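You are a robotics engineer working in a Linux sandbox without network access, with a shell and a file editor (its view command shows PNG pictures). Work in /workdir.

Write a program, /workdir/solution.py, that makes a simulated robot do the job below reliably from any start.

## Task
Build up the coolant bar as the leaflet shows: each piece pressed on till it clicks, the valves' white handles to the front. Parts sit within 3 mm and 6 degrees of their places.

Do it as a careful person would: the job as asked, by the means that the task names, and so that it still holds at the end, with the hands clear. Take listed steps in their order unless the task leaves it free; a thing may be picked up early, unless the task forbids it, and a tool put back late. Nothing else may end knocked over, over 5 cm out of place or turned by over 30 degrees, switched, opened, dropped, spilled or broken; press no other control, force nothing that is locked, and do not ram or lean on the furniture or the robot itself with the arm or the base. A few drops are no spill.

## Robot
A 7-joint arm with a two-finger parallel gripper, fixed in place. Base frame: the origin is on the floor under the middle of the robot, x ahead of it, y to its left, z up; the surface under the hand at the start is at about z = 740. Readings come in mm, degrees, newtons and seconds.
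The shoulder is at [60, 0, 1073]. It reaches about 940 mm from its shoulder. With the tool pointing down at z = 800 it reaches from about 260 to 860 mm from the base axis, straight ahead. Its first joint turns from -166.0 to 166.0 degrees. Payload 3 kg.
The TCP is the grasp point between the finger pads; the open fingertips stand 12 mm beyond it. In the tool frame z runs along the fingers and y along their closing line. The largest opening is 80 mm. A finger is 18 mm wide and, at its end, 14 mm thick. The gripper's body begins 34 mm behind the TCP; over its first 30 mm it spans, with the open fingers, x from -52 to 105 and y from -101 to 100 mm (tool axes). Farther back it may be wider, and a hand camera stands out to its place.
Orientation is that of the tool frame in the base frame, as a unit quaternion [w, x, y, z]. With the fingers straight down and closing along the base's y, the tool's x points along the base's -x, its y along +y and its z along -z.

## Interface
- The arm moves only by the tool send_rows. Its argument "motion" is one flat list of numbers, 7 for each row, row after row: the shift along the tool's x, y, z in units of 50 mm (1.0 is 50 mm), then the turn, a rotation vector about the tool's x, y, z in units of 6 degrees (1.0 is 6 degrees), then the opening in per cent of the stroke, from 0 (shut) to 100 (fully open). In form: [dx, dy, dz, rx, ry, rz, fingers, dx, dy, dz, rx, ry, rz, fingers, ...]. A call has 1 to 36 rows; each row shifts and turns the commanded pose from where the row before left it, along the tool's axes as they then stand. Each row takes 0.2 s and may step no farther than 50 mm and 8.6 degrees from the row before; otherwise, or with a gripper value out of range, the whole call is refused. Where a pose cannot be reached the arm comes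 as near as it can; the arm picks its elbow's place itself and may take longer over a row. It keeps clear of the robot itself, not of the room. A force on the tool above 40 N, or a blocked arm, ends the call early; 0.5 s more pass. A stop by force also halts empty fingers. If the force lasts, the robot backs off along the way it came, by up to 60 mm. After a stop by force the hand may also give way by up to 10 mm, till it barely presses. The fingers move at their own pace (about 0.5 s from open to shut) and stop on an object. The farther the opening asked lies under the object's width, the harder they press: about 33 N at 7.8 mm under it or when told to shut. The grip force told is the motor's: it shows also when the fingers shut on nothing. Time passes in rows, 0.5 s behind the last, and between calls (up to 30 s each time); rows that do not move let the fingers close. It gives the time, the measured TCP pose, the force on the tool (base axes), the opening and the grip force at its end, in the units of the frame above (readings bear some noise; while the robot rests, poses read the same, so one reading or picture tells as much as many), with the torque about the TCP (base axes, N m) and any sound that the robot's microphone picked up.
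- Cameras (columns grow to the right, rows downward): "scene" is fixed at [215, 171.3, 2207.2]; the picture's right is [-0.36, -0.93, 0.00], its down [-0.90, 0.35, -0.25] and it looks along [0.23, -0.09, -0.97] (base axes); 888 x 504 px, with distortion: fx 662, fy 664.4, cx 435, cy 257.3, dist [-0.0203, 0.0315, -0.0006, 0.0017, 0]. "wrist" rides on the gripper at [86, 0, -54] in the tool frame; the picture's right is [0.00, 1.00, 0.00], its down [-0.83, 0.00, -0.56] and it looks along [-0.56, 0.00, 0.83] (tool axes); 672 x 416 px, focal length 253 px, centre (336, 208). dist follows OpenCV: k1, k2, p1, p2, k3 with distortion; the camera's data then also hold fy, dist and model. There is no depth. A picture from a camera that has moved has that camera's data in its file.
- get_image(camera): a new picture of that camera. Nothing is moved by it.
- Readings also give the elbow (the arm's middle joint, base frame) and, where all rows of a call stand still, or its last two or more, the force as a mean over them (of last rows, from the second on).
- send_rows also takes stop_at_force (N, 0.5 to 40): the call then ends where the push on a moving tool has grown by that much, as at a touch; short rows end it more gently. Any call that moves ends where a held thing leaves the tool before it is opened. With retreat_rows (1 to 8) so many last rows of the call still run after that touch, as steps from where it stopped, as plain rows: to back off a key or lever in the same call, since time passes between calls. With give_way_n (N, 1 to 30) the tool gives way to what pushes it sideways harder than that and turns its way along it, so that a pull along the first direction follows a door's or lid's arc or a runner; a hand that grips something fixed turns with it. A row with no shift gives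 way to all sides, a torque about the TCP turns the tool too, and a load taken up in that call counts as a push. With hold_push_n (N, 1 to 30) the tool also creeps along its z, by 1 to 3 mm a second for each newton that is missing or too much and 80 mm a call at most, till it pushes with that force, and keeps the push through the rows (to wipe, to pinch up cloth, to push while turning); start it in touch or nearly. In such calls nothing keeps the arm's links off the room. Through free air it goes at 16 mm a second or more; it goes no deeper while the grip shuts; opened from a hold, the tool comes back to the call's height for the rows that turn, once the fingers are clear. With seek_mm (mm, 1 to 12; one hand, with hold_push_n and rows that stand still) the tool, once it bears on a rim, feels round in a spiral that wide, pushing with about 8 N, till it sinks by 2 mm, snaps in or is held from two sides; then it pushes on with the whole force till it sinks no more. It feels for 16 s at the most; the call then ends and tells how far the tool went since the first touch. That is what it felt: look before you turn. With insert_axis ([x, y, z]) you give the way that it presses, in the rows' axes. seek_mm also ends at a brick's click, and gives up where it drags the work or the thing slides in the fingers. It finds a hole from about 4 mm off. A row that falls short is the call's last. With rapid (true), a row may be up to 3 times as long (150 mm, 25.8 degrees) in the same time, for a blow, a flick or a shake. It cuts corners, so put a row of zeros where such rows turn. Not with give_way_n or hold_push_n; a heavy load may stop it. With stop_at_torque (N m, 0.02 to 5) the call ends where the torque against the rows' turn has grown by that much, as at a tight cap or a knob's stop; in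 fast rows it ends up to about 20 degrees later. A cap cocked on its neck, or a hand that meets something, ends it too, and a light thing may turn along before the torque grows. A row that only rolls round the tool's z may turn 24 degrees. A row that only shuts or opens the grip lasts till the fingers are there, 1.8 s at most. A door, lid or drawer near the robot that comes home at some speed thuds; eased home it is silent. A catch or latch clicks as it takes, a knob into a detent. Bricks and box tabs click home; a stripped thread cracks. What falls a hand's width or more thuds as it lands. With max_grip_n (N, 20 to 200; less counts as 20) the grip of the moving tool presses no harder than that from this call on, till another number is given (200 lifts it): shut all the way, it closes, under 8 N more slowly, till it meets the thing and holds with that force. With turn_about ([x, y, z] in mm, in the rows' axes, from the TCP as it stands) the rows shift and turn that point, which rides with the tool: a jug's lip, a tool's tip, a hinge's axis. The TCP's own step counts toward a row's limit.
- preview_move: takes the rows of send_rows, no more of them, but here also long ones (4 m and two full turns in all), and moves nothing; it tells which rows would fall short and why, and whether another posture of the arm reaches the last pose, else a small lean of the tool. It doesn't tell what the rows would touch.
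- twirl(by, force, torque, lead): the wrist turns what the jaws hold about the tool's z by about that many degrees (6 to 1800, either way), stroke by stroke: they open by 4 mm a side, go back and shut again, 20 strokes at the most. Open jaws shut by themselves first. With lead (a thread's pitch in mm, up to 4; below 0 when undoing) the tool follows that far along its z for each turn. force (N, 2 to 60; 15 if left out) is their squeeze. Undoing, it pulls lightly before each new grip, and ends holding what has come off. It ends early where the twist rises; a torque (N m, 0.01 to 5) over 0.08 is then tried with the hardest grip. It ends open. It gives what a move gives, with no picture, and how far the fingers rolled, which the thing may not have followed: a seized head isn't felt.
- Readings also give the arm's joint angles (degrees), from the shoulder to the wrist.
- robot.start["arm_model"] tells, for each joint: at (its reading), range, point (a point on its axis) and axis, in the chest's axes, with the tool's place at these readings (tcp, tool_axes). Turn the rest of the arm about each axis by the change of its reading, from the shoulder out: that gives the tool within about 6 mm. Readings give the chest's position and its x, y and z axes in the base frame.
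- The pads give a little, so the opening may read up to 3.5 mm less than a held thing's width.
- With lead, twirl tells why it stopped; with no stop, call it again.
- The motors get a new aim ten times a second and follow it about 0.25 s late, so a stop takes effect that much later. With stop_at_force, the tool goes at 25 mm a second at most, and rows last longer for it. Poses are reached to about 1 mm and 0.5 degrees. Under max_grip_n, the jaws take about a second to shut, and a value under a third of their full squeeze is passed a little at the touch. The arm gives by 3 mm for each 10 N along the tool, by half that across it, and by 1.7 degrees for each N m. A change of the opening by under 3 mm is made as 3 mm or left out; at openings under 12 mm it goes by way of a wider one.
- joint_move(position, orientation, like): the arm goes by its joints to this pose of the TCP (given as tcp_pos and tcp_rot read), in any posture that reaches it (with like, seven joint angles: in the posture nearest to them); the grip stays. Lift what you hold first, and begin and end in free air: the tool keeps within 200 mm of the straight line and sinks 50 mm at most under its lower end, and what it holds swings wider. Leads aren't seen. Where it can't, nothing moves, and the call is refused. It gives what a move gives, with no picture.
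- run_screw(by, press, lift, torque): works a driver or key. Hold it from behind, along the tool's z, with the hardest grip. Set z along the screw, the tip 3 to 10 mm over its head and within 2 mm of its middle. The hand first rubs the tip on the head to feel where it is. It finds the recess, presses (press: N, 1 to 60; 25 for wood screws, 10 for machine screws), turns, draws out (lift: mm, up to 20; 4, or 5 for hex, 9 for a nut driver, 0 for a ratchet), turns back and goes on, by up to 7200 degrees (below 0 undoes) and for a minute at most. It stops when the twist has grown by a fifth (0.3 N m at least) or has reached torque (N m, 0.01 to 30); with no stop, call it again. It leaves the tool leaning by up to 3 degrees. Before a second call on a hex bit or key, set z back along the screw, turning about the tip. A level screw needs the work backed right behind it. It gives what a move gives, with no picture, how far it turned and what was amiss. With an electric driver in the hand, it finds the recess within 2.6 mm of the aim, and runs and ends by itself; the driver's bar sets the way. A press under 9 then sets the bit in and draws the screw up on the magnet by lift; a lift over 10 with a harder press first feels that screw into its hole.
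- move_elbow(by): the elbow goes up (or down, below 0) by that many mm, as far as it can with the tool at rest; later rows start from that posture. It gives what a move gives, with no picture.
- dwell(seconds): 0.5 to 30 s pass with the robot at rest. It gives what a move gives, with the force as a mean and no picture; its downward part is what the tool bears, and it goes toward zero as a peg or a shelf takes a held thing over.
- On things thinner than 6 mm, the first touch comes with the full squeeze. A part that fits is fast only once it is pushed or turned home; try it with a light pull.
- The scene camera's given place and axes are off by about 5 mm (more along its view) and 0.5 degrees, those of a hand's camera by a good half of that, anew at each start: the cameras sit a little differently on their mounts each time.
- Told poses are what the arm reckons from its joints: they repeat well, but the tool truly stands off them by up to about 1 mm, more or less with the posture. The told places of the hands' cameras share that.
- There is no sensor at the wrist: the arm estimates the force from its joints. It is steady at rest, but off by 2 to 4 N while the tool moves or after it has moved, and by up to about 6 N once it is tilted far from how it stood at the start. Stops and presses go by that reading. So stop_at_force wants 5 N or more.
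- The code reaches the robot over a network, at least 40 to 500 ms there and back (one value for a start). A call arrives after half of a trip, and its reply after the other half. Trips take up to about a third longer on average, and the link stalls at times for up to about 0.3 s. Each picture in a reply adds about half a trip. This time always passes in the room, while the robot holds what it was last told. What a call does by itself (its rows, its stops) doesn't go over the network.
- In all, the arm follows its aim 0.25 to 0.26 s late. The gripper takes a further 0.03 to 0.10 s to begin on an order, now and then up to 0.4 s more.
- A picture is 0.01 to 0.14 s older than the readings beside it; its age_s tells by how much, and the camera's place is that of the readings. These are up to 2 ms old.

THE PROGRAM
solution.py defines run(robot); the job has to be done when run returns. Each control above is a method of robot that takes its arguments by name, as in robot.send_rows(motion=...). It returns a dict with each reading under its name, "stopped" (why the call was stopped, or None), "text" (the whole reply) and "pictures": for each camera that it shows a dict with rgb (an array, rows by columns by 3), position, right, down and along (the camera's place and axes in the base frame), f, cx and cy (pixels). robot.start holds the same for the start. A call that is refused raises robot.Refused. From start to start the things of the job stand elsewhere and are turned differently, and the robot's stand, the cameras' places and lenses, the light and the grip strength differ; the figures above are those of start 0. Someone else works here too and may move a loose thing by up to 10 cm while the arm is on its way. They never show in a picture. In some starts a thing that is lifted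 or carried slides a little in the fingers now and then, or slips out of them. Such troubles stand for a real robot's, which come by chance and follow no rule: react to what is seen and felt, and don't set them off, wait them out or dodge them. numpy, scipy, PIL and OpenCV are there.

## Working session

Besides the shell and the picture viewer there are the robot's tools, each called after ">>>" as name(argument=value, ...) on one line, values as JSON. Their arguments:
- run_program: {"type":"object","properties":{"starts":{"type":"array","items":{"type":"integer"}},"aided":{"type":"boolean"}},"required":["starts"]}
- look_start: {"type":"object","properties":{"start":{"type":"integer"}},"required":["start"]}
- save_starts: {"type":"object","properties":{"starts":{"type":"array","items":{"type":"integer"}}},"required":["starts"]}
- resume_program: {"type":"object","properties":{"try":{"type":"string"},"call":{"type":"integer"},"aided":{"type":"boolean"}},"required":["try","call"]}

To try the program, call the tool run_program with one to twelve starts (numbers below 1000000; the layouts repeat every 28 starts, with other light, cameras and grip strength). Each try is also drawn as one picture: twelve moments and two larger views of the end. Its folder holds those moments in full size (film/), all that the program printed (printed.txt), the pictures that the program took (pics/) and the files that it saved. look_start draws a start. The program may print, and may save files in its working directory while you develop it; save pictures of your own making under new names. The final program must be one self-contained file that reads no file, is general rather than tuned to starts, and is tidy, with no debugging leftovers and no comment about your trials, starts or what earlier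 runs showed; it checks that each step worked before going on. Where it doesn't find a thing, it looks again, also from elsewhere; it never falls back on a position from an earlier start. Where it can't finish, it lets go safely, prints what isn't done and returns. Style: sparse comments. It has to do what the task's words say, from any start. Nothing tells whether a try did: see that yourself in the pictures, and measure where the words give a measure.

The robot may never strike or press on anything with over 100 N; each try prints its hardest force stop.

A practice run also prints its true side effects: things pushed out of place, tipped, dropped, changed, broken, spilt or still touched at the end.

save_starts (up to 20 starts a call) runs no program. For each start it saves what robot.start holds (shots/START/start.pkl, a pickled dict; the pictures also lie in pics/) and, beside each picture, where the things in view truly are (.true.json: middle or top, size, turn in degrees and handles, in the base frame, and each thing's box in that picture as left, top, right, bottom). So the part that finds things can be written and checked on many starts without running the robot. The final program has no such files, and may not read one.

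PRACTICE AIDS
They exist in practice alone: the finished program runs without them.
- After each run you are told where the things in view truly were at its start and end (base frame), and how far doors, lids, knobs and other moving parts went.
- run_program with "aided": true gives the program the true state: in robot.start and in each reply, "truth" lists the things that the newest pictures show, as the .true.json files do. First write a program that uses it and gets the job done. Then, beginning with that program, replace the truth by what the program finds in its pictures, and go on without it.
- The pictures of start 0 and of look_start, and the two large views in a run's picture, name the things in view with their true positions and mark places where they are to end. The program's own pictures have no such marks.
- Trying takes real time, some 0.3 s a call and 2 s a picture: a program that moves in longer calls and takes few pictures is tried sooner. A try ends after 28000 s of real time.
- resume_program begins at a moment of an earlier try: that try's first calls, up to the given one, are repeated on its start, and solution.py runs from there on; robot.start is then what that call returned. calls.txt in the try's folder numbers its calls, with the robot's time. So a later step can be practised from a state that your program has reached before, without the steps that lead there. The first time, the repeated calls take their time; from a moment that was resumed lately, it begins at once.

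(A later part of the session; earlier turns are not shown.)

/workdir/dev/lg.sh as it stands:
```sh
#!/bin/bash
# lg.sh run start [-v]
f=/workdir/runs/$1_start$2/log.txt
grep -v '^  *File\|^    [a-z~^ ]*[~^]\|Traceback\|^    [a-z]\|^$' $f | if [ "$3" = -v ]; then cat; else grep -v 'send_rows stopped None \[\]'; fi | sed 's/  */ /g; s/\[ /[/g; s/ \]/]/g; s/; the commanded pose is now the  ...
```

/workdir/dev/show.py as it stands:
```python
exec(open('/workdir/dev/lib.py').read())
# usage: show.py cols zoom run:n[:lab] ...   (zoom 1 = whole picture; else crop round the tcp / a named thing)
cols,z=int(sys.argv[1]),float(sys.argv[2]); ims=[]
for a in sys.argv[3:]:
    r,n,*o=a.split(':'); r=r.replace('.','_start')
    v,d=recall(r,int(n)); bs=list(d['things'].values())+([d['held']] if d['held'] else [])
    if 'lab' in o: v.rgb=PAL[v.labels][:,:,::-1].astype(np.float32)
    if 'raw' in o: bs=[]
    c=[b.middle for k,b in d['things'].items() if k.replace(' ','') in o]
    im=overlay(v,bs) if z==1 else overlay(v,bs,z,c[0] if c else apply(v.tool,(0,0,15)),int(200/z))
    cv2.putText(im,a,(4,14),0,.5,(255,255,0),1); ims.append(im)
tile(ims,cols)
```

```bash
cd /workdir && dev/lg.sh 012 1 | grep -v 'anchor\|press ->\|close_on\|n2 sh.*\] $' | cut -c1-330 | sed -n 5,200p
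```

```text
 110 c54 take cap
 151 c62 watch -> v13 err [0.1 -0.5 -0.2] tilt 0.5/0
 151 c62 plan -> cap c0.5(0.5,0.7) lean0 z16 w25/36 tilt1 1s
 165 c69 mount 
 174 c75 in_hand -> v14 moved [0.7 -0.2 -1.] [-0.2 1.1 -0.] err [-0.5 0.8 0.4] tilt 1.2/0
 176 c77 in_hand -> v15 moved [-0. -0. 0.1] [-0.2 0.9 -0.] err [-0.1 0.1 0.2] tilt 1.4/1
 179 c78 press tilt 2 dir [0. -0.] q [35 26 -25 128 18 29 72] idle [0.2 -0.2 0.5]
 188 c85 send_rows stopped None ['heard: snap'] [0.1 0.5 -0.1] [-1.4, 4.8, 11.3] 25.1
 190 c87 fit_stack -> v16 n1 sh[88] shift[0.9 -0.2 -1.3] cap top[-0. 0.3] lean[-0. 1.6] m0.5 err [0.5 -0.2 -1.5] tilt 1.6/0
 192 c89 fit_stack -> v17 n1 sh[88] shift[0.8 -0.1 -1.3] cap top[0.1 0.2] lean[0.3 0.8] m0.3 err [0.4 0.7 -1.5] tilt 0.9/0
 198 c92 true_up 4
 211 c100 fit_stack -> v19 n2 sh[100] shift[0.4 0.6 -0.5] cap top[0.1 -0.] lean[0.4 -0.1] m0.1 err [0.3 0.7 -0.8] tilt 0.4/0
 211 c100 plan -> red valve c5.2(0.8,0.5) lean-45 z56 w19/30 tilt48 2s
 211 c100 take red valve
 229 c109 watch -> v21 err [2.6 -1.1 -7.7] tilt 96.1/93
 229 c109 plan -> red valve c3.9(0.5,0.6) lean-60 z54 w19/30 tilt37 1s
 243 c116 mount 
 252 c122 in_hand -> v22 moved [0.8 0.7 1.] [3.4 -1.2 1.4] err [-3.8 7.1 -0.6] tilt 1.2/3 yaw -48
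 255 c124 in_hand -> v23 moved [0.3 0.5 -0.4] [3.8 -0.1 2.3] err [-3.7 6.5 -0.9] tilt 0.5/2 yaw -52
 259 c127 press tilt 59 dir [-0.7 0.4] q [-2 49 7 81 26 100 -151] idle [3.3 1.1 -1.4]
 272 c136 send_rows stopped None ['heard: snap'] [-0.2 0. -0.1] [2.9, 1.1, 15.3] 17.6
 273 c138 fit_stack -> v24 n1 sh[58] shift[0.4 0.5 -0.1] red top[0.4 -0.] lean[0.5 -0.] yaw-0 m0.3 err [-3.7 6.6 -1.4] tilt 0.5/3 yaw -52
 280 c141 true_up 5
 299 c152 fit_stack -> v26 n2 sh[50] shift[0.2 0.5 -0.1] red top[1. 2.3] lean[1.3 3.] yaw5 m2.1 err [-2.4 5.6 -1.] tilt 3.3/3 yaw -47
 299 c152 fit_stack -> v26 n2 sh[78] shift[0.2 0.5 -0.1] red top[0.9 2.3] lean[1.1 2.9] yaw51 m16.1 err [0.5 0.1 -1.1] tilt 3.2/3 yaw -1
 299 c152 trim red valve
 299 c152 plan -> red valve c0.6(0.4,0.4) lean0 z31 w22/33 tilt3 4s
 329 c166 fit_stack -> v28 n1 sh[64] shift[0.7 0.2 -0.3] red top[-0.1 0.3] lean[-0.1 0.3] yaw-0 m0.2 err [0.5 -0.2 -0.8] tilt 0.4/1 yaw 0
 348 c177 fit_stack -> v30 n2 sh[74] shift[-0. 0.6 -0.3] red top[-0.5 -0.] lean[-0.7 -0.1] yaw-0 m0.4 err [0.3 0.1 -1.3] tilt 0.7/1 yaw -0
 348 c177 plan -> green valve c1.2(0.5,0.5) lean0 z31 w22/33 tilt0 4s
 348 c177 take green valve
 366 c185 watch -> v32 err [-0.7 -0.3 -0.7] tilt 0.3/0 yaw -1
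 366 c185 plan -> green valve c-1.0(0.4,0.4) lean0 z31 w22/33 tilt0 4s
 383 c192 mount 
 390 c197 in_hand -> v33 moved [-0.8 -0.1 -0.2] [-0.5 1.4 0.4] err [-0.8 -0.8 0.2] tilt 1.7/1 yaw 0
 392 c199 in_hand -> v34 moved [0.2 -0. -0.] [0.1 0.1 -0.3] err [-0.4 -0.5 -0.7] tilt 0.3/1 yaw 1
 397 c202 press tilt 2 dir [0. -0.] q [10 21 -7 131 3 28 30] idle [-1.1 2.1 -0.4]
 411 c212 send_rows stopped None ['heard: snap'] [0.2 0.2 -0.3] [-2.5, 3.5, 16.0] 22.1
 413 c214 fit_stack -> v35 n1 sh[62] shift[0.5 0.5 -0.1] gre top[0.1 -0.] lean[0.2 -0.] yaw-0 m0.1 err [0.4 -0.3 -0.2] tilt 0.2/1 yaw 1
 419 c217 true_up 6
 434 c226 fit_stack -> v37 n2 sh[69] shift[0.3 0.5 -0.7] gre top[-0.3 -0.5] lean[-0.4 -0.7] yaw-1 m0.5 err [0.2 0. -0.5] tilt 0.8/1 yaw 0
 434 c226 plan -> yellow valve c1.0(0.4,0.4) lean0 z31 w22/33 tilt1 4s
 434 c226 take yellow valve
 448 c232 watch -> v39 err [0.8 -0.2 -0.5] tilt 0.7/0 yaw 3
 448 c232 plan -> yellow valve c-1.1(0.3,0.4) lean0 z31 w22/33 tilt1 4s
 462 c237 mount 
 470 c242 in_hand -> v40 moved [0.5 -0.2 -0.5] [-0.1 -0. -1.3] err [0.5 -1. -0.4] tilt 0.0/1 yaw 0
 473 c244 in_hand -> v41 moved [0.6 0. -0.3] [-0.1 0.2 0.5] err [-1. -1.2 0.7] tilt 0.4/1 yaw -0
 477 c247 press tilt 0 dir [0. -0.] q [-2 22 -3 130 2 29 -36] idle [-0.3 -0.4 0.9]
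 490 c256 send_rows stopped None ['heard: snap'] [0.5 0.1 -0.8] [-6.4, 1.3, 16.3] 22.1
 491 c258 fit_stack -> v42 n1 sh[52] shift[0.9 1.2 -1.1] yel top[-0.1 0.2] lean[-0.2 0.2] yaw-1 m0.2 err [0.6 0.9 -0.5] tilt 0.3/0 yaw -2
 498 c261 true_up 7
 513 c270 fit_stack -> v44 n2 sh[75] shift[0.4 0.7 -0.1] yel top[-0. 0.1] lean[-0.1 0.1] yaw0 m0.1 err [0.5 0.7 -0.4] tilt 0.1/0 yaw -1
 513 c270 plan -> short pipe c4.5(0.6,1.0) lean-60 z32 w25/36 tilt30 4s
 513 c270 take short pipe
 529 c278 watch -> v46 err [0.7 0.4 -0.4] tilt 89.3/90
 529 c278 plan -> short pipe c2.0(0.4,0.8) lean-60 z32 w25/36 tilt29 1s
 543 c285 mount 
 555 c291 in_hand -> v47 moved [-0.8 -0.1 0.9] [-0.1 1. 0.2] err [-0. -0.2 -0.3] tilt 0.9/1
 558 c293 in_hand -> v48 moved [-0.1 0. 0.1] [-0.1 -0.1 -0.] err [-0.7 0.6 0.3] tilt 0.1/0
 562 c296 press tilt 61 dir [-0.4 0.8] q [-24 39 12 98 34 90 -146] idle [3.3 2.6 -1.2]
 572 c303 send_rows stopped None ['heard: snap'] [0.7 0.3 -0.5] [2.6, 3.5, 13.3] 24.6
 573 c305 fit_stack -> v49 n1 sh[50 83] shift[-0.1 1.1 -0.8] gre top[-0.5 -0.9] lean[-0.7 -1.1] yaw-3 m0.9 err [0. 1.4 -0.9] tilt 1.3/1 yaw -1 | sho top[-0.2 -1.] lean[0.4 -0.2] m0.9 err [-0.6 1.1 -0.5] tilt 0.4/1
 576 c307 fit_stack -> v50 n1 sh[50 86] shift[-0.1 1.1 -0.8] gre top[-0.3 -0.6] lean[-0.4 -0.8] yaw-3 m0.9 err [0.1 1.3 -0.8] tilt 0.9/1 yaw -1 | sho top[0.1 -0.6] lean[0.5 0.] m0.5 err [-0.3 0.9 -0.4] tilt 0.5/1
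 578 c309 fit_stack -> v51 n1 sh[50 86] shift[-0. 1.1 -0.5] gre top[-0.1 -0.3] lean[-0.1 -0.4] yaw-3 m0.9 err [0.3 1.2 -0.6] tilt 0.4/1 yaw -1 | sho top[0.3 -0.2] lean[0.5 0.2] m0.3 err [0.1 0.6 -0.3] tilt 0.5/1
 584 c312 true_up 6
 602 c323 fit_stack -> v53 n2 sh[51 95] shift[0.4 0.5 -0.1] gre top[0.8 0.3] lean[1. 0.4] yaw-6 m1.8 err [0.6 1.1 -0.4] tilt 1.1/1 yaw -4 | sho top[1.6 0.6] lean[1.1 0.5] m1.4 err [0.8 0.6 -0.9] tilt 1.2/1
 602 c323 fit_stack -> v53 n2 sh[48 93] shift[0.4 0.4 -0.2] gre top[0.9 0.4] lean[1.1 0.5] yaw-4 m1.4 err [0.7 0.9 -0.4] tilt 1.3/1 yaw -2 | sho top[1.4 0.4] lean[0.7 -0.1] m1.2 err [0.8 0.6 -1.1] tilt 0.7/1
 602 c323 trim green valve
 602 c323 plan -> green valve c4.8(1.1,1.1) lean45 z32 w22/33 tilt45 8s
 634 c338 fit_stack -> v55 n1 sh[64 64] shift[1.1 0.6 -0.8] gre top[1. -0.5] lean[1.3 -0.7] yaw2 m0.9 err [0.2 -0.1 -1.5] tilt 1.4/1 yaw 1 | sho top[5. -0.6] lean[5.4 -0.2] m4.2 err [-0.3 -1.3 -1.6] tilt 5.4/1
 636 c340 fit_stack -> v56 n1 sh[60 64] shift[1.3 0.5 -0.6] gre top[-0. -0.2] lean[-0. -0.2] yaw1 m0.2 err [0.4 -0.3 -1.4] tilt 0.2/0 yaw 1 | sho top[3.1 -0.1] lean[4.2 0.1] m2.6 err [0.2 -1.9 -1.6] tilt 4.2/0
 662 c354 fit_stack -> v58 n2 sh[53 94] shift[0.3 0.7 -0.5] gre top[-0.1 0.2] lean[-0.2 0.3] yaw-0 m0.2 err [0.6 -0.1 -1.3] tilt 0.4/0 yaw -0 | sho top[-0.3 0.5] lean[-0.2 0.4] m0.5 err [0.7 -0. -1.8] tilt 0.4/0
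 662 c354 fit_stack -> v58 n2 sh[51 94] shift[0.3 0.7 -0.5] gre top[-0.1 0.3] lean[-0.2 0.4] yaw-3 m1.0 err [0.6 0.3 -1.3] tilt 0.4/0 yaw -3 | sho top[-0.4 0.4] lean[-0.3 0.1] m0.5 err [0.7 0. -1.8] tilt 0.4/0
 662 c354 trim green valve
 662 c354 plan -> green valve c4.9(0.9,0.9) lean45 z13 w25/36 tilt45 9s
 693 c368 fit_stack -> v60 n1 sh[60 56] shift[1.2 0.5 -0.6] gre top[-0. -0.4] lean[-0. -0.5] yaw3 m1.0 err [0.3 0.3 -1.4] tilt 0.5/0 yaw 0 | sho top[-0.9 -1.3] lean[-1.1 -1.2] m1.3 err [-0.5 0.2 -1.5] tilt 1.7/0
 696 c370 fit_stack -> v61 n1 sh[66 68] shift[1. 0.5 -0.8] gre top[0. 0.1] lean[0.1 0.2] yaw0 m0.1 err [0.5 -0.3 -1.4] tilt 0.2/1 yaw 0 | sho top[0.5 0.3] lean[0.6 0.2] m0.5 err [-0.5 -0.5 -1.5] tilt 0.7/1
 721 c384 fit_stack -> v63 n2 sh[52 92] shift[0.1 0.4 -0.4] gre top[-0.1 0.4] lean[-0.1 0.5] yaw-0 m0.3 err [0.6 -0.2 -1.3] tilt 0.5/1 yaw -0 | sho top[-0.2 0.8] lean[-0.1 0.5] m0.7 err [-0.1 -0.1 -1.8] tilt 0.6/1
 721 c384 fit_stack -> v63 n2 sh[48 93] shift[0.1 0.4 -0.4] gre top[-0. 0.5] lean[-0. 0.6] yaw-3 m1.0 err [0.7 0.2 -1.3] tilt 0.6/1 yaw -3 | sho top[-0.3 0.7] lean[-0.3 0.3] m0.7 err [-0.1 -0.1 -1.8] tilt 0.5/1
 721 c384 plan -> medium pipe c4.5(0.6,1.1) lean-60 z32 w25/36 tilt30 2s
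 721 c384 take medium pipe
 736 c392 watch -> v65 err [-0.3 -0.9 -0.2] tilt 89.8/90
 736 c392 plan -> medium pipe c1.9(0.3,0.8) lean-68 z30 w25/36 tilt22 1s
 751 c399 mount 
 762 c405 in_hand -> v66 moved [-1.1 -0.3 -0.3] [0. 2.2 0.1] err [0.3 0.5 0.3] tilt 2.1/2
 764 c407 in_hand -> v67 moved [-0.2 -0. 0.1] [0.1 0.1 -0.1] err [0.9 0.2 0.5] tilt 0.2/1
 769 c410 press tilt 70 dir [0.2 0.9] q [-28 29 3 121 71 76 -149] idle [3.8 3.5 -1.4]
 780 c418 send_rows stopped None ['heard: snap'] [0.3 -0.3 -0.3] [4.1, 4.5, 16.1] 24.6
 782 c420 fit_stack -> v68 n1 sh[32 93] shift[0.6 1.5 -0.7] yel top[0.2 0.5] lean[0.2 0.6] yaw1 m0.4 err [0.8 0.5 -0.6] tilt 0.7/2 yaw 0 | med top[2.3 -0.] lean[1.4 -0.3] m1.9 err [0.6 1.5 -1.2] tilt 1.5/2
 784 c422 fit_stack -> v69 n1 sh[38 94] shift[0.5 1.6 -0.7] yel top[-0.1 0.2] lean[-0.2 0.3] yaw2 m0.8 err [0.6 0.5 -0.5] tilt 0.3/1 yaw 2 | med top[0.7 -0.7] lean[0.5 -0.6] m0.8 err [1.1 1.5 -1.] tilt 0.8/1
 786 c424 fit_stack -> v70 n1 sh[44 88] shift[0.5 1.5 -0.8] yel top[-0.2 0.4] lean[-0.3 0.6] yaw8 m2.5 err [0.8 -0.2 -0.4] tilt 0.6/1 yaw 7 | med top[0.4 -0.2] lean[0.4 -0.4] m0.4 err [1.5 1.7 -0.9] tilt 0.6/1
 793 c427 true_up 7
 807 c435 fit_stack -> v72 n2 sh[57 96] shift[0.3 0.4 -0.4] yel top[0.9 -0.4] lean[1.1 -0.6] yaw1 m0.8 err [0.3 0.2 -0.6] tilt 1.3/1 yaw -0 | med top[2.6 -1.1] lean[1.2 -0.4] m2.4 err [0.6 -0. -1.3] tilt 1.2/1
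 807 c435 fit_stack -> v72 n2 sh[48 95] shift[0.4 0.4 -0.5] yel top[0.9 -0.4] lean[1.1 -0.5] yaw1 m0.8 err [0.3 0.2 -0.6] tilt 1.2/1 yaw -0 | med top[2.6 -1.1] lean[1.2 -0.5] m2.4 err [0.6 0. -1.4] tilt 1.3/1
 807 c435 trim medium pipe
 807 c435 plan -> medium pipe c1.0(0.5,0.5) lean0 z74 w25/36 tilt1 7s
 835 c448 fit_stack -> v74 n1 sh[57 92] shift[0.4 0.6 -0.9] yel top[0.1 -0.4] lean[0.1 -0.5] yaw0 m0.3 err [0.3 -0.4 -0.5] tilt 0.5/0 yaw -1 | med top[-0.8 -0.5] lean[-0.6 -0.1] m0.8 err [-0.1 0.1 -1.] tilt 0.6/0
 838 c450 fit_stack -> v75 n1 sh[52 90] shift[0.4 0.8 -0.6] yel top[0.4 0.] lean[0.6 0.] yaw1 m0.4 err [0.5 0.5 -1.4] tilt 0.6/0 yaw -0 | med top[0.1 0.6] lean[-0.2 0.3] m0.5 err [0.7 0.5 -1.] tilt 0.4/0
 857 c461 fit_stack -> v77 n2 sh[56 96] shift[0.4 0.3 -0.4] yel top[0.1 0.2] lean[0.2 0.2] yaw0 m0.2 err [0.6 0.6 -1.4] tilt 0.3/0 yaw -1 | med top[0.3 0.5] lean[0.1 0.2] m0.5 err [0.7 -0.5 -1.3] tilt 0.3/0
 857 c461 fit_stack -> v77 n2 sh[51 96] shift[0.4 0.3 -0.5] yel top[0.1 0.2] lean[0.2 0.3] yaw0 m0.2 err [0.6 0.7 -1.4] tilt 0.4/0 yaw -1 | med top[0.3 0.6] lean[0.1 0.2] m0.5 err [0.8 -0.5 -1.3] tilt 0.2/0
 857 c461 plan -> long pipe c1.9(0.4,0.7) lean0 z117 w25/36 tilt0 7s
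 857 c461 take long pipe
 878 c469 watch -> v79 err [-0.2 -0.4 -0.5] tilt 0.4/0
 878 c469 plan -> long pipe c-0.5(0.3,0.4) lean0 z117 w25/36 tilt0 8s
 897 c476 mount 
 903 c480 in_hand -> v80 moved [-0.2 -0.2 0.4] [0.3 0.4 0.] err [0.1 -1. -0.5] tilt 0.6/1
 906 c482 in_hand -> v81 moved [0. 0. 0.1] [0. -0.2 -0.] err [0. -0.5 0.2] tilt 0.2/0
 910 c485 press tilt 0 dir [-0. -0.] q [2 9 14 124 -3 48 -102] idle [1.3 -0.6 -1.4]
 923 c494 send_rows stopped None ['heard: snap'] [0. 0.3 -0.4] [1.6, -1.2, 12.7] 24.8
 925 c496 fit_stack -> v82 n1 sh[80 90] shift[-0.2 0.3 -0.7] red top[0.1 -0.2] lean[0.2 -0.3] yaw-1 m0.2 err [0.2 -0.2 -0.3] tilt 0.3/0 yaw -1 | lon top[-0.2 -0.4] lean[-0.2 -0.1] m0.3 err [-0.1 -0.2 -0.2] tilt 0.2/0
 931 c499 true_up 5
 944 c507 fit_stack -> v84 n2 sh[57 89] shift[-0.3 0.7 -0.] red top[-0.5 -0.2] lean[-0.6 -0.3] yaw0 m0.4 err [0.2 -0. -0.5] tilt 0.7/0 yaw 0 | lon top[-0.8 -0.6] lean[-0.2 -0.2] m0.9 err [-0.2 0.4 -0.7] tilt 0.2/0
 944 c507 fit_stack -> v84 n2 sh[53 89] shift[-0.3 0.7 -0.] red top[-0.5 -0.2] lean[-0.7 -0.2] yaw0 m0.5 err [0.2 -0. -0.5] tilt 0.7/0 yaw 0 | lon top[-0.9 -0.6] lean[-0.1 -0.2] m0.9 err [-0.2 0.5 -0.7] tilt 0.2/0
 944 c507 plan -> fan None 0s
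 944 c507 plan -> rose c1.6(0.7,0.8) lean0 z36 w33/44 tilt1 2s
 944 c507 take rose
 963 c516 take TROUBLE something has been moved
 963 c516 recover 
 963 c516 survey 
 1010 c542 survey -> v92 eye [-1.7 1.2 -3.1 9.3 -18. -3.9] missing [] 9s
 1010 c542 plan -> fan None 0s
 1010 c542 plan -> rose c1.1(0.5,0.4) lean0 z36 w33/44 tilt1 2s
 1010 c542 take rose
 1031 c549 watch -> v94 err [-1.1 -0.1 0.2] tilt 1.3/0
 1031 c549 plan -> rose c-1.0(0.5,0.5) lean0 z36 w33/44 tilt1 2s
 1045 c556 mount 
 1052 c560 in_hand -> v95 moved [-1.1 -0.1 1.8] [0.2 1.2 0.] err [0.7 -1.4 -0.7] tilt 1.0/1
 1054 c562 in_hand -> v96 moved [0.2 -0. -0.2] [0.1 0.5 0.] err [1. -0.9 0.] tilt 0.8/1
 1057 c563 press tilt 2 dir [-0. 0.] q [-9 6 4 126 1 49 -126] idle [2.3 0. 0.7]
 1069 c572 send_rows stopped None ['heard: snap'] [-0.1 -0.1 -1.2] [1.9, 1.1, 12.9] 32.5
 1071 c574 fit_stack -> v97 n1 sh[87 80 88] shift[0.1 0.4 -0.5] yel top[0.1 0.] lean[0.1 0.] yaw1 m0.3 err [0.5 0.6 -0.5] tilt 0.2/0 yaw -0 | med top[1. 0.9] lean[0.6 0.6] m1.1 err [0.9 -0.8 -1.4] tilt 0.8/0 | ros top[1. 1.] lean[0. 0.1] m0.9 err [1.4 -1.2 -0.5] tilt 0.1/0
 1073 c576 fit_stack -> v98 n1 sh[93 79 88] shift[0.4 0.2 -0.5] yel top[-0.1 -0.1] lean[-0.1 -0.1] yaw1 m0.2 err [0.5 -0.3 -0.5] tilt 0.1/1 yaw -0 | med top[0.1 0.2] lean[0.1 0.2] m0.1 err [0.4 -0.2 -1.1] tilt 0.2/1 | ros top[0. 0.2] lean[-0.1 0.1] m0.1 err [0.6 -1.3 -0.3] tilt 0.2/0
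 1079 c579 true_up 7
 1093 c587 fit_stack -> v100 n2 sh[50 97 94] shift[0.5 0.1 -0.6] yel top[-0.4 -0.3] lean[-0.5 -0.4] yaw0 m0.4 err [0.3 -0.1 -0.6] tilt 0.7/1 yaw -1 | med top[-1.3 -0.8] lean[-0.6 -0.3] m1.2 err [-0.2 -0.4 -1.5] tilt 0.6/1 | ros top[-1.1 -0.6] lean[0.3 0.4] m0.9 err [-0.3 -0.1 -0.5] tilt 0.5/0
 1093 c587 fit_stack -> v100 n2 sh[40 96 91] shift[0.5 0.1 -0.5] yel top[-0.4 -0.2] lean[-0.6 -0.3] yaw1 m0.4 err [0.4 -0.1 -0.7] tilt 0.6/1 yaw -0 | med top[-1.4 -0.8] lean[-0.6 -0.5] m1.3 err [-0.1 -0.3 -1.6] tilt 0.8/1 | ros top[-1.4 -0.4] lean[-0.2 1.] m0.9 err [-0.2 0.2 -0.5] tilt 1.0/0
 1093 c587 trim medium pipe
 1093 c587 plan -> medium pipe c4.5(1.6,1.6) lean-53 z75 w25/36 tilt52 7s
 1125 c602 fit_stack -> v102 n1 sh[86 53 32] shift[0.1 0.6 -0.7] yel top[1.3 0.7] lean[1.7 0.9] yaw0 m1.3 err [0.9 0. -0.1] tilt 1.9/0 yaw -1 | med top[0.3 -0.5] lean[-0.7 -0.8] m0.5 err [0.5 -0. -1.] tilt 1.0/0 | ros top[0.6 -0.6] lean[0.6 -0.3] m0.4 err [-0.2 0.3 0.1] tilt 0.7/1
 1146 c614 fit_stack -> v104 n2 sh[52 97 92] shift[0.4 -0.1 -0.6] yel top[0.3 0.1] lean[0.4 0.2] yaw1 m0.3 err [0.6 0.5 -0.6] tilt 0.4/0 yaw -0 | med top[0.5 0.1] lean[0.1 -0.] m0.4 err [0.5 0.4 -1.5] tilt 0.1/0 | ros top[1. 0.4] lean[1.1 0.7] m0.5 err [0.7 0. -0.4] tilt 1.3/1
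 1146 c614 fit_stack -> v104 n2 sh[50 98 94] shift[0.5 -0.1 -0.6] yel top[0.3 0.3] lean[0.4 0.3] yaw0 m0.3 err [0.6 0.6 -0.6] tilt 0.5/0 yaw -1 | med top[0.5 0.1] lean[0.1 -0.1] m0.4 err [0.6 0.4 -1.6] tilt 0.2/0 | ros top[0.9 0.6] lean[0.9 1.1] m0.5 err [0.7 0.1 -0.5] tilt 1.4/1
 1146 c614 plan -> fan None 0s
 1146 c614 plan -> jet c5.0(0.5,1.3) lean-68 z10 w25/36 tilt36 1s
 1146 c614 take jet
 1162 c622 watch -> v106 err [0.4 -0.5 1.1] tilt 108.8/105
 1162 c622 plan -> jet c2.0(0.3,1.0) lean-68 z9 w25/36 tilt41 0s
 1174 c629 mount 
 1185 c635 in_hand -> v107 moved [-1.3 0.3 1.1] [-0.3 2.9 0.7] err [-0.3 -1. -0.3] tilt 3.1/0
 1188 c637 in_hand -> v108 moved [-1.2 0.1 0.7] [-0.3 1.5 0.7] err [-0.7 -0. 0.2] tilt 1.5/4
 1191 c639 press tilt 72 dir [-0.5 0.8] q [-12 31 10 101 51 98 -140] idle [3.8 4.9 -3.1]
 1202 c647 send_rows stopped None ['heard: snap'] [0.1 0. -0.1] [3.4, 3.9, 10.7] 24.4
 1204 c649 fit_stack -> v109 n1 sh[0 57 39] shift[-0. 0.1 -0.6] red top[0.1 -0.1] lean[0.1 -0.1] yaw-19 m6.0 err [0.7 2.3 -0.4] tilt 0.1/0 yaw -19 | lon top[-0.1 -0.5] lean[-0.1 -0.2] m0.4 err [-0.1 -0.2 -0.6] tilt 0.2/0 | jet top[-3. -1.7] lean[-4.3 -1.8] m1.5 err [-0.9 2.3 -1.1] tilt 4.7/5
 1210 c652 true_up 5
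 1226 c662 fit_stack -> v111 n2 sh[55 97 95] shift[-0.5 0.8 0.1] red top[-0.5 -0.2] lean[-0.6 -0.3] yaw-1 m0.4 err [0.2 0.1 -0.6] tilt 0.6/0 yaw -1 | lon top[-0.8 -0.4] lean[-0.2 -0.1] m0.8 err [-0.1 0.4 -0.9] tilt 0.2/0 | jet top[2.6 0.4] lean[5.2 1.2] m1.7 err [0.2 -0.2 -1.3] tilt 5.3/5
 1226 c662 fit_stack -> v111 n2 sh[48 98 94] shift[-0.5 0.8 0.1] red top[-0.5 -0.3] lean[-0.7 -0.3] yaw-0 m0.5 err [0.2 0. -0.6] tilt 0.7/0 yaw -0 | lon top[-0.9 -0.5] lean[-0.2 -0.1] m0.9 err [-0.2 0.5 -0.9] tilt 0.2/0 | jet top[2.5 0.4] lean[5.1 1.3] m1.7 err [0.2 -0.1 -1.3] tilt 5.3/5
 1226 c662 trim jet
 1226 c662 plan -> jet c3.4(1.7,1.7) lean-38 z11 w25/36 tilt32 2s
 1256 c678 fit_stack -> v113 n1 sh[60 92 82] shift[0.3 0.4 -0.1] red top[-0.7 -0.3] lean[-0.9 -0.3] yaw-1 m0.6 err [0.2 0.3 -0.4] tilt 0.9/0 yaw -1 | lon top[-0. 0.1] lean[0.3 0.1] m0.1 err [0.1 0.1 -0.5] tilt 0.3/0 | jet top[1. 1.] lean[1.6 1.5] m0.7 err [0.8 -0.7 -1.] tilt 2.2/0
 1258 c680 fit_stack -> v114 n1 sh[53 91 79] shift[0.3 0.3 -0.] red top[-0.5 -0.4] lean[-0.7 -0.5] yaw-3 m1.0 err [0.1 0.4 -0.4] tilt 0.9/0 yaw -3 | lon top[0.2 -0.2] lean[0.3 0.1] m0.3 err [-0.1 -0.1 -0.5] tilt 0.3/0 | jet top[0.5 -0.1] lean[0.5 0.1] m0.3 err [1. -0.6 -1.1] tilt 0.5/2
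 1260 c682 fit_stack -> v115 n1 sh[54 89 79] shift[0.4 0.4 -0.1] red top[-0.5 -0.4] lean[-0.7 -0.5] yaw-1 m0.6 err [0.1 0.2 -0.4] tilt 0.9/0 yaw -1 | lon top[0. -0.2] lean[0.3 0.1] m0.2 err [-0.1 0. -0.5] tilt 0.3/0 | jet top[-0.1 -0.2] lean[-0.2 0.1] m0.1 err [1. -1.2 -1.1] tilt 0.2/3
 1289 c697 fit_stack -> v117 n2 sh[52 99 97] shift[-0.4 -0. -0.6] red top[-0.3 -0.2] lean[-0.4 -0.3] yaw-0 m0.4 err [0.2 -0. -0.6] tilt 0.5/0 yaw -0 | lon top[-0.4 -0.3] lean[-0. -0.] m0.4 err [-0. 0.1 -0.8] tilt 0.0/0 | jet top[-1.6 -1.4] lean[-1.8 -1.7] m0.8 err [0.4 -0.2 -1.2] tilt 2.5/3
 1289 c697 fit_stack -> v117 n2 sh[47 97 98] shift[-0.4 -0.1 -0.7] red top[-0.4 -0.2] lean[-0.5 -0.2] yaw0 m0.3 err [0.3 -0.1 -0.5] tilt 0.5/0 yaw 0 | lon top[-0.4 -0.2] lean[0. -0.] m0.4 err [0. 0.1 -0.8] tilt 0.0/0 | jet top[-1.6 -1.4] lean[-1.9 -1.7] m0.8 err [0.4 -0.2 -1.2] tilt 2.6/3
 1289 c697 plan -> fan None 0s
 1289 c697 relocate fan
 1289 c697 plan -> fan c4.3(0.8,1.0) lean-112 z4 w25/36 tilt8 0s
 1289 c697 take fan
 1303 c705 watch -> v119 err [0.3 -0.1 -1.5] tilt 101.6/104
 1303 c705 plan -> fan c2.6(0.8,1.1) lean-105 z5 w25/36 tilt3 0s
 1315 c712 send_rows stopped stopped in row 6: the held thing left the tool [] [523. 111. 816.7] [2.2, -0.4, -1.8] 0.0
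 1315 c712 take TROUBLE a move was stopped: stopped in row 6: the held thing left the tool
 1315 c712 relocate TROUBLE a move was stopped: stopped in row 6: the held thing left the tool
 1315 c712 recover 
 1315 c712 survey 
 1404 c763 survey -> v132 eye [-1.7 1.2 -3.1 9.3 -18. -3.9] missing ['fan'] 9s
 1404 c763 recover 
 1404 c763 survey 
 1500 c813 survey -> v145 eye [-1.7 1.2 -3.1 9.3 -18. -3.9] missing ['fan'] 11s
 1500 c813 recover 
 1500 c813 survey 
 1596 c863 survey -> v158 eye [-1.7 1.2 -3.1 9.3 -18. -3.9] missing ['fan'] 12s
 1596 c863 recover 
 1596 c863 survey 
 1694 c914 survey -> v171 eye [-1.7 1.2 -3.1 9.3 -18. -3.9] missing ['fan'] 13s
 1694 c914 END ['cap', 'green valve', 'jet', 'long pipe', 'medium pipe', 'red valve', 'rose', 'short pipe', 'yellow valve']
```

```bash
cd /workdir && dev/lg.sh 012 7 | grep  'plan\|TROUBLE\|watch\|in_hand\|close_on\|trim\|survey ->\|park\|stopped st' | cut -c1-150 | awk '$1>230' | tail -62; echo; dev/lg.sh 012 10 | grep  'plan\|TROUBLE\|watch\|in_hand\|close_on\|trim\|survey ->\|park\|stopped st' | cut -c1-150 | tail -32
```

```text
 274 c181 watch -> v36 err [-0.6 -1.5 -0.6] tilt 0.4/0 yaw 1
 274 c181 plan -> green valve c-1.1(0.3,0.3) lean0 z31 w22/33 tilt0 4s
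 285 c187 close_on -> w 22.1 F [-1.1 0.3 1.3]
 293 c193 in_hand -> v37 moved [0.8 -0. 1.] [1. 0.2 -2.9] err [-0.8 -1.1 -0.2] tilt 1.0/1 yaw -0
 295 c195 in_hand -> v38 moved [0.2 0. -0.] [0. 0.1 0.5] err [-0.9 -0.6 0.1] tilt 0.3/1 yaw -0
 328 c225 plan -> yellow valve c1.6(0.8,0.6) lean0 z31 w22/33 tilt1 4s
 342 c233 watch -> v44 err [-0.8 -1.3 -0.7] tilt 0.2/0 yaw 0
 342 c233 plan -> yellow valve c-0.7(0.6,0.5) lean0 z31 w22/33 tilt0 4s
 353 c239 close_on -> w 22.1 F [-0.1 -0.6 1.1]
 360 c245 in_hand -> v45 moved [0.1 0.1 0.9] [-0.8 0.6 -0.9] err [-0.7 -0.8 -0.1] tilt 1.2/1 yaw 1
 362 c247 in_hand -> v46 moved [0.3 0.1 0.1] [-0.1 0.7 -0.2] err [-0.7 -1.7 -0.6] tilt 0.5/1 yaw 1
 396 c277 plan -> short pipe c4.6(0.7,0.9) lean-60 z32 w25/36 tilt29 1s
 409 c286 watch -> v52 err [-1.4 1.4 -0.4] tilt 90.5/90
 409 c286 plan -> short pipe c2.2(0.6,0.8) lean-60 z32 w25/36 tilt30 1s
 418 c292 close_on -> w 24.4 F [0.8 -1.8 2.1]
 431 c300 in_hand -> v53 moved [0.1 -0. 1.] [-0. 0.5 -0.2] err [-0.8 0.2 -1.] tilt 0.4/0
 433 c302 in_hand -> v54 moved [-0.1 -0. 0.1] [-0.1 -0.1 -0.1] err [-0.8 -0.5 -1.2] tilt 0.4/1
 466 c332 plan -> medium pipe c5.2(1.2,1.0) lean-68 z31 w25/36 tilt22 3s
 484 c342 watch -> v61 err [-0.4 0.1 -0.4] tilt 90.1/90
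 484 c342 plan -> medium pipe c2.4(0.8,0.8) lean-68 z30 w25/36 tilt23 1s
 493 c348 close_on -> w 24.4 F [0.6 -1.2 0.9]
 504 c356 in_hand -> v62 moved [-0.1 -0.3 0.7] [-0.1 0.5 0.7] err [0. 0.1 -1.1] tilt 0.8/1
 505 c358 in_hand -> v63 moved [-0.4 -0.2 0.7] [0.1 -0.7 -0.] err [-0.1 0.2 -1.2] tilt 0.6/0
 537 c386 trim medium pipe
 537 c386 plan -> medium pipe c1.0(0.4,0.4) lean0 z74 w25/36 tilt1 7s
 558 c395 close_on -> w 24.8 F [-0.7 0.2 0.3]
 575 c410 plan -> long pipe c1.9(0.6,0.5) lean0 z117 w25/36 tilt0 8s
 594 c418 watch -> v74 err [-1.3 0.4 -0.5] tilt 0.3/0
 594 c418 plan -> long pipe c-0.3(0.4,0.4) lean0 z117 w25/36 tilt0 8s
 610 c424 close_on -> w 24.6 F [0.2 0.3 0.5]
 616 c429 in_hand -> v75 moved [-0.4 -0.1 1.1] [-1. 0. 0.] err [0.1 -1.4 -0.1] tilt 0.9/1
 618 c431 in_hand -> v76 moved [-0.1 -0. 0.2] [-0. -0. -0.] err [-0.6 -0.8 -0.6] tilt 0.1/0
 646 c456 plan -> fan c7.4(1.1,2.9) lean-90 z7 w25/36 tilt14 2s
 665 c467 watch -> v81 err [-0.9 -0.3 -0.3] tilt 104.7/104
 665 c467 plan -> fan c4.5(0.4,2.4) lean-98 z6 w25/36 tilt7 1s
 674 c473 close_on -> w 24.8 F [-1.2 0.1 1.2]
 687 c481 in_hand -> v82 moved [0. 0.7 -0.8] [6.2 5.6 -1.] err [1. 0.2 -1.9] tilt 5.6/1 yaw -8
 687 c481 mount TROUBLE the fan can't be set down as it is held
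 689 c482 park 
 699 c489 in_hand -> v83 moved [1. -0.7 -0.1] [-7.8 -7.4 1.4] err [0.1 1.1 0.7] tilt 96.7/97
 702 c492 in_hand -> v84 moved [0.1 -0. -0.1] [-0.1 0. 0.] err [0.4 1.6 0.9] tilt 104.0/104
 705 c494 send_rows stopped stopped in row 4: the force on the tool changed by as much as was asked; the commanded pose now lies on the row's line, as
 749 c524 survey -> v90 eye [3.3 -0.2 3.5 15.7 11.2 -12.4] missing [] 7s
 749 c524 plan -> fan c7.2(1.1,2.9) lean-90 z7 w25/36 tilt14 2s
 767 c531 watch -> v92 err [-1.1 0.6 0.9] tilt 106.0/104
 767 c531 plan -> fan c4.8(0.7,2.5) lean-98 z6 w25/36 tilt9 1s
 775 c535 close_on -> w 24.8 F [0.2 0.4 1.1]
 800 c548 in_hand -> v93 moved [-0.3 0.7 -0.] [5.3 6.1 -0.8] err [1. 0.8 -2.4] tilt 6.0/5 yaw -7
 800 c548 mount TROUBLE the fan can't be set down as it is held
 802 c549 park 
 811 c556 in_hand -> v94 moved [0.4 -0.1 -0.2] [-0.1 -1.2 0.] err [0.2 1.2 -2.4] tilt 103.0/93
 815 c558 send_rows stopped stopped in row 4: the force on the tool changed by as much as was asked; the commanded pose now lies on the row's line, as
 859 c588 survey -> v100 eye [3.3 -0.2 3.5 15.7 11.2 -12.4] missing [] 7s
 859 c588 plan -> fan c7.2(1.1,2.8) lean-90 z7 w25/36 tilt14 2s
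 876 c595 watch -> v102 err [-1.3 0.9 0.7] tilt 105.5/104
 876 c595 plan -> fan c4.9(0.7,2.5) lean-98 z6 w25/36 tilt8 1s
 884 c600 close_on -> w 24.8 F [-0.7 0.2 0.5]
 911 c614 in_hand -> v103 moved [-0.3 0.8 -0.3] [6.7 5.9 -1.1] err [0.8 0.7 -2.5] tilt 6.1/4 yaw -13
 911 c614 mount TROUBLE the fan can't be set down as it is held
 913 c615 park 
 913 c615 park TROUBLE the fan can't be set down as it is held
 913 c615 recover TROUBLE the fan can't be set down as it is held

 544 c362 plan -> short pipe c0.9(0.7,0.7) lean0 z31 w25/36 tilt1 5s
 566 c374 close_on -> w 25.0 F [0.4 -0.6 2.9]
 585 c392 trim short pipe
 585 c392 plan -> short pipe c0.6(0.4,0.4) lean0 z31 w25/36 tilt1 6s
 602 c402 close_on -> w 25.0 F [-0.3 -0.2 2.1]
 620 c420 plan -> medium pipe c4.6(0.8,0.6) lean-75 z30 w25/36 tilt27 2s
 632 c428 watch -> v80 err [0.3 -0.2 0.2] tilt 100.9/101
 632 c428 plan -> medium pipe c2.3(0.3,0.9) lean-82 z29 w25/36 tilt18 3s
 642 c434 close_on -> w 24.6 F [-0.9 1.7 2.4]
 650 c440 in_hand -> v81 moved [0.3 0. -1.4] [0.2 0.9 0.5] err [0.4 0.4 -1.] tilt 1.1/1
 652 c442 in_hand -> v82 moved [0.2 0. -0.3] [0.2 0.4 0.1] err [0.1 -0.5 -1.8] tilt 0.9/0
 684 c471 trim medium pipe
 684 c471 plan -> medium pipe c1.7(1.1,1.1) lean0 z74 w25/36 tilt1 8s
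 707 c484 close_on -> w 25.0 F [-0.7 -0.1 1.1]
 729 c505 plan -> long pipe c1.7(0.5,0.3) lean0 z117 w25/36 tilt0 7s
 744 c512 watch -> v95 err [0.4 0.6 -0.5] tilt 0.3/0
 744 c512 plan -> long pipe c-0.4(0.4,0.3) lean0 z117 w25/36 tilt0 8s
 760 c518 close_on -> w 25.0 F [-0.5 1.2 2.3]
 768 c523 in_hand -> v96 moved [0.1 0.1 0.9] [-0.1 -0.1 -0.1] err [1. -0.1 0.3] tilt 0.0/0
 769 c525 in_hand -> v97 moved [-0.1 0. 0.3] [0. -0. 0.] err [1.2 -0.3 0.3] tilt 0.0/0
 798 c552 trim long pipe
 798 c552 plan -> long pipe c1.4(0.5,0.5) lean0 z117 w25/36 tilt0 6s
 821 c564 close_on -> w 25.0 F [-0.3 -0.4 2.9]
 837 c579 plan -> fan c7.4(0.7,3.5) lean-90 z7 w25/36 tilt8 2s
 852 c588 watch -> v108 err [0.7 0.1 -1.] tilt 101.9/104
 852 c588 plan -> fan c5.0(0.4,2.8) lean-98 z6 w25/36 tilt4 1s
 860 c593 close_on -> w 25.0 F [0.7 0.1 2.4]
 877 c603 in_hand -> v109 moved [-1.7 -0.3 0.6] [-1.4 6.9 0.2] err [1.7 2.4 0.3] tilt 6.8/3 yaw 3
 878 c605 in_hand -> v110 moved [0.4 -1.5 1.3] [-18. 0.7 4.7] err [2.5 3.4 0.9] tilt 0.9/4 yaw 21
 893 c618 mount TROUBLE the arm fell short
 896 c620 send_rows stopped stopped in row 4: the force on the tool passed its limit at 45 N (the readings are from after the stop) [] [369.2 384. 867
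 896 c620 recover TROUBLE a move was stopped: stopped in row 4: the force on the tool passed its limit at 45 N (the readings are from after the stop)
```

```bash
cd /workdir && export OMP_NUM_THREADS=1; python3 dev/show.py 4 2.5 012.0:27:greenvalve 012.0:28 012.0:29 012.1:21:redvalve 012.1:22 012.1:119:fan 012.7:81:fan 012.7:82  012.10:108:fan 012.10:109 012.10:110 012.7:103; dev/lg.sh 012 10 -v | tail -24 | cut -c1-200
```

```text
 862 c594 mount 
 877 c603 in_hand -> v109 moved [-1.7 -0.3 0.6] [-1.4 6.9 0.2] err [1.7 2.4 0.3] tilt 6.8/3 yaw 3
 878 c605 in_hand -> v110 moved [0.4 -1.5 1.3] [-18. 0.7 4.7] err [2.5 3.4 0.9] tilt 0.9/4 yaw 21
 878 c605 anchor -> [0.2 0.4 0.1]
 880 c606 press tilt 105 dir [0.9 0.4] q [123 67 -59 130 -117 58 -158] idle [-1.1 1.2 2.1]
 881 c607 send_rows stopped None [] [1. 0.1 10.3] [-1.3, 1.7, 2.2] 25.0
 882 c608 send_rows stopped None [] [0.1 0.1 7.9] [-1.0, 1.3, 3.1] 25.0
 883 c609 send_rows stopped None [] [0.4 -0.1 6.9] [-2.2, 0.4, 7.7] 25.0
 884 c610 send_rows stopped None [] [0.8 0. 5.9] [-1.6, 0.9, 11.9] 25.0
 885 c611 send_rows stopped None [] [0.4 0.1 4.9] [-2.1, 1.1, 14.5] 25.0
 886 c612 send_rows stopped None [] [0.6 0. 4.2] [-2.3, 0.8, 16.5] 25.0
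 887 c613 send_rows stopped None ['heard: snap'] [-0. -0.2 1.7] [-0.6, 2.5, 13.5] 25.0
 888 c614 send_rows stopped None [] [0.3 0.1 1.7] [-1.5, 0.3, 0.4] 25.0
 888 c614 press -> True rot [-0.2 0.1 -0.3]
 888 c615 fit_stack -> v111 n1 sh[28 61 29] shift[0.2 0.4 -0.2] gre top[0.1 0.5] lean[0.2 0.6] yaw2 m0.7 err [1.2 0.7 -0.1] tilt 0.6/2 yaw 1 | sho top[-0.5 0.3] lean[-0.9 -0.3] m0.5 err [1.4 2.8 -0.7]
 893 c618 mount TROUBLE the arm fell short
 893 c618 recover 
 896 c620 send_rows stopped stopped in row 4: the force on the tool passed its limit at 45 N (the readings are from after the stop) [] [369.2 384. 867.2] [0.1, 2.9, 1.9] 44.1
 896 c620 recover TROUBLE a move was stopped: stopped in row 4: the force on the tool passed its limit at 45 N (the readings are from after the stop)
<run_path>.Trouble: the arm fell short
During handling of the above exception, another exception occurred:
 Job(robot).build()
<run_path>.Trouble: a move was stopped: stopped in row 4: the force on the tool passed its limit at 45 N (the readings are from after the stop)
 896 c620 END ['cap', 'fan', 'green valve', 'long pipe', 'medium pipe', 'red valve', 'short pipe', 'yellow valve']
```

View /workdir/v/m.png

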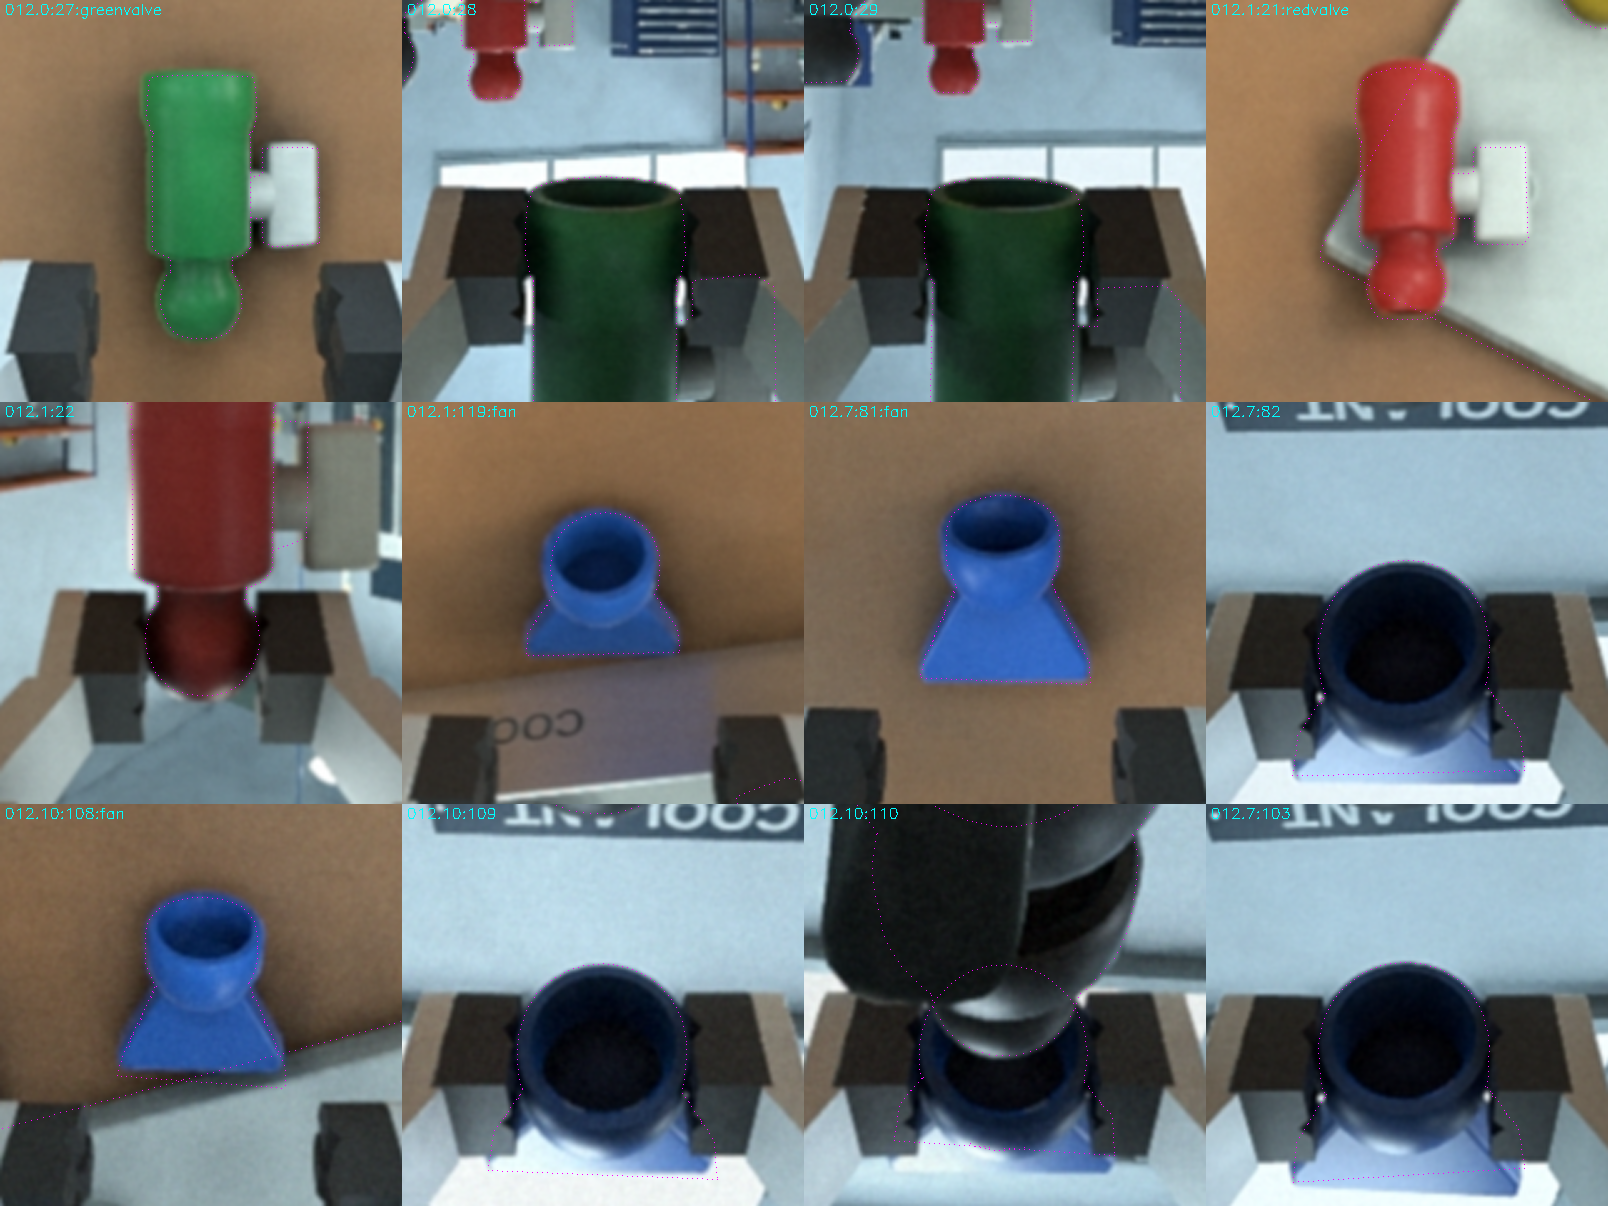

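```bash
cd /workdir && export OMP_NUM_THREADS=1; dev/lg.sh 012 10 | grep -B7 -A9 'stopped stopped in row 6' | cut -c1-170; dev/lg.sh 012 1 | grep -B3 'stopped stopped in row 6' | cut -c1-170; python3 dev/show.py 2 1 012.1:120:raw 012.1:121:raw 012.1:126:raw 012.1:119:raw
```

```text
 160 c91 fit_stack -> v19 n2 sh[95] shift[0.1 0.1 -0.3] cap top[-0. -0.] lean[-0. -0.1] m0.0 err [0.3 0.3 -0.7] tilt 0.1/0
 160 c91 fit_stack -> v19 n2 sh[95] shift[0.1 0. -0.2] 
 160 c91 plan -> red valve c8.4(1.1,2.8) lean-75 z52 w19/30 tilt17 5s
 160 c91 take red valve
 176 c99 watch -> v21 err [-0.8 0.2 1.2] tilt 91.8/94
 176 c99 plan -> red valve c6.3(0.8,3.1) lean-75 z52 w19/30 tilt17 2s
 186 c105 close_on -> w 17.6 F [0.1 0. 0.9]
 187 c106 send_rows stopped stopped in row 6: the held thing left the tool [] [222.8 608.4 829.6] [-1.1, 0.6, -0.1] 0.0
 187 c106 take TROUBLE a move was stopped: stopped in row 6: the held thing left the tool
 187 c106 recover 
 187 c106 survey 
 222 c131 survey -> v27 eye [0.5 0.3 2.9 -22.2 15.5 1.5] missing [] 19s
 222 c131 plan -> red valve c9.4(0.4,3.0) lean90 z50 w19/30 tilt2 1s
 222 c131 take red valve
 249 c138 watch -> v29 err [0.4 0.6 1.2] tilt 93.4/94
 249 c138 plan -> red valve c8.0(0.4,3.2) lean90 z50 w19/30 tilt3 2s
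 258 c144 close_on -> w 17.6 F [0. 0.2 0.2]
 1303 c705 watch -> v119 err [0.3 -0.1 -1.5] tilt 101.6/104
 1303 c705 plan -> fan c2.6(0.8,1.1) lean-105 z5 w25/36 tilt3 0s
 1313 c711 close_on -> w 25.1 F [0.2 -0.5 -1.2]
 1315 c712 send_rows stopped stopped in row 6: the held thing left the tool [] [523. 111. 816.7] [2.2, -0.4, -1.8] 0.0
```

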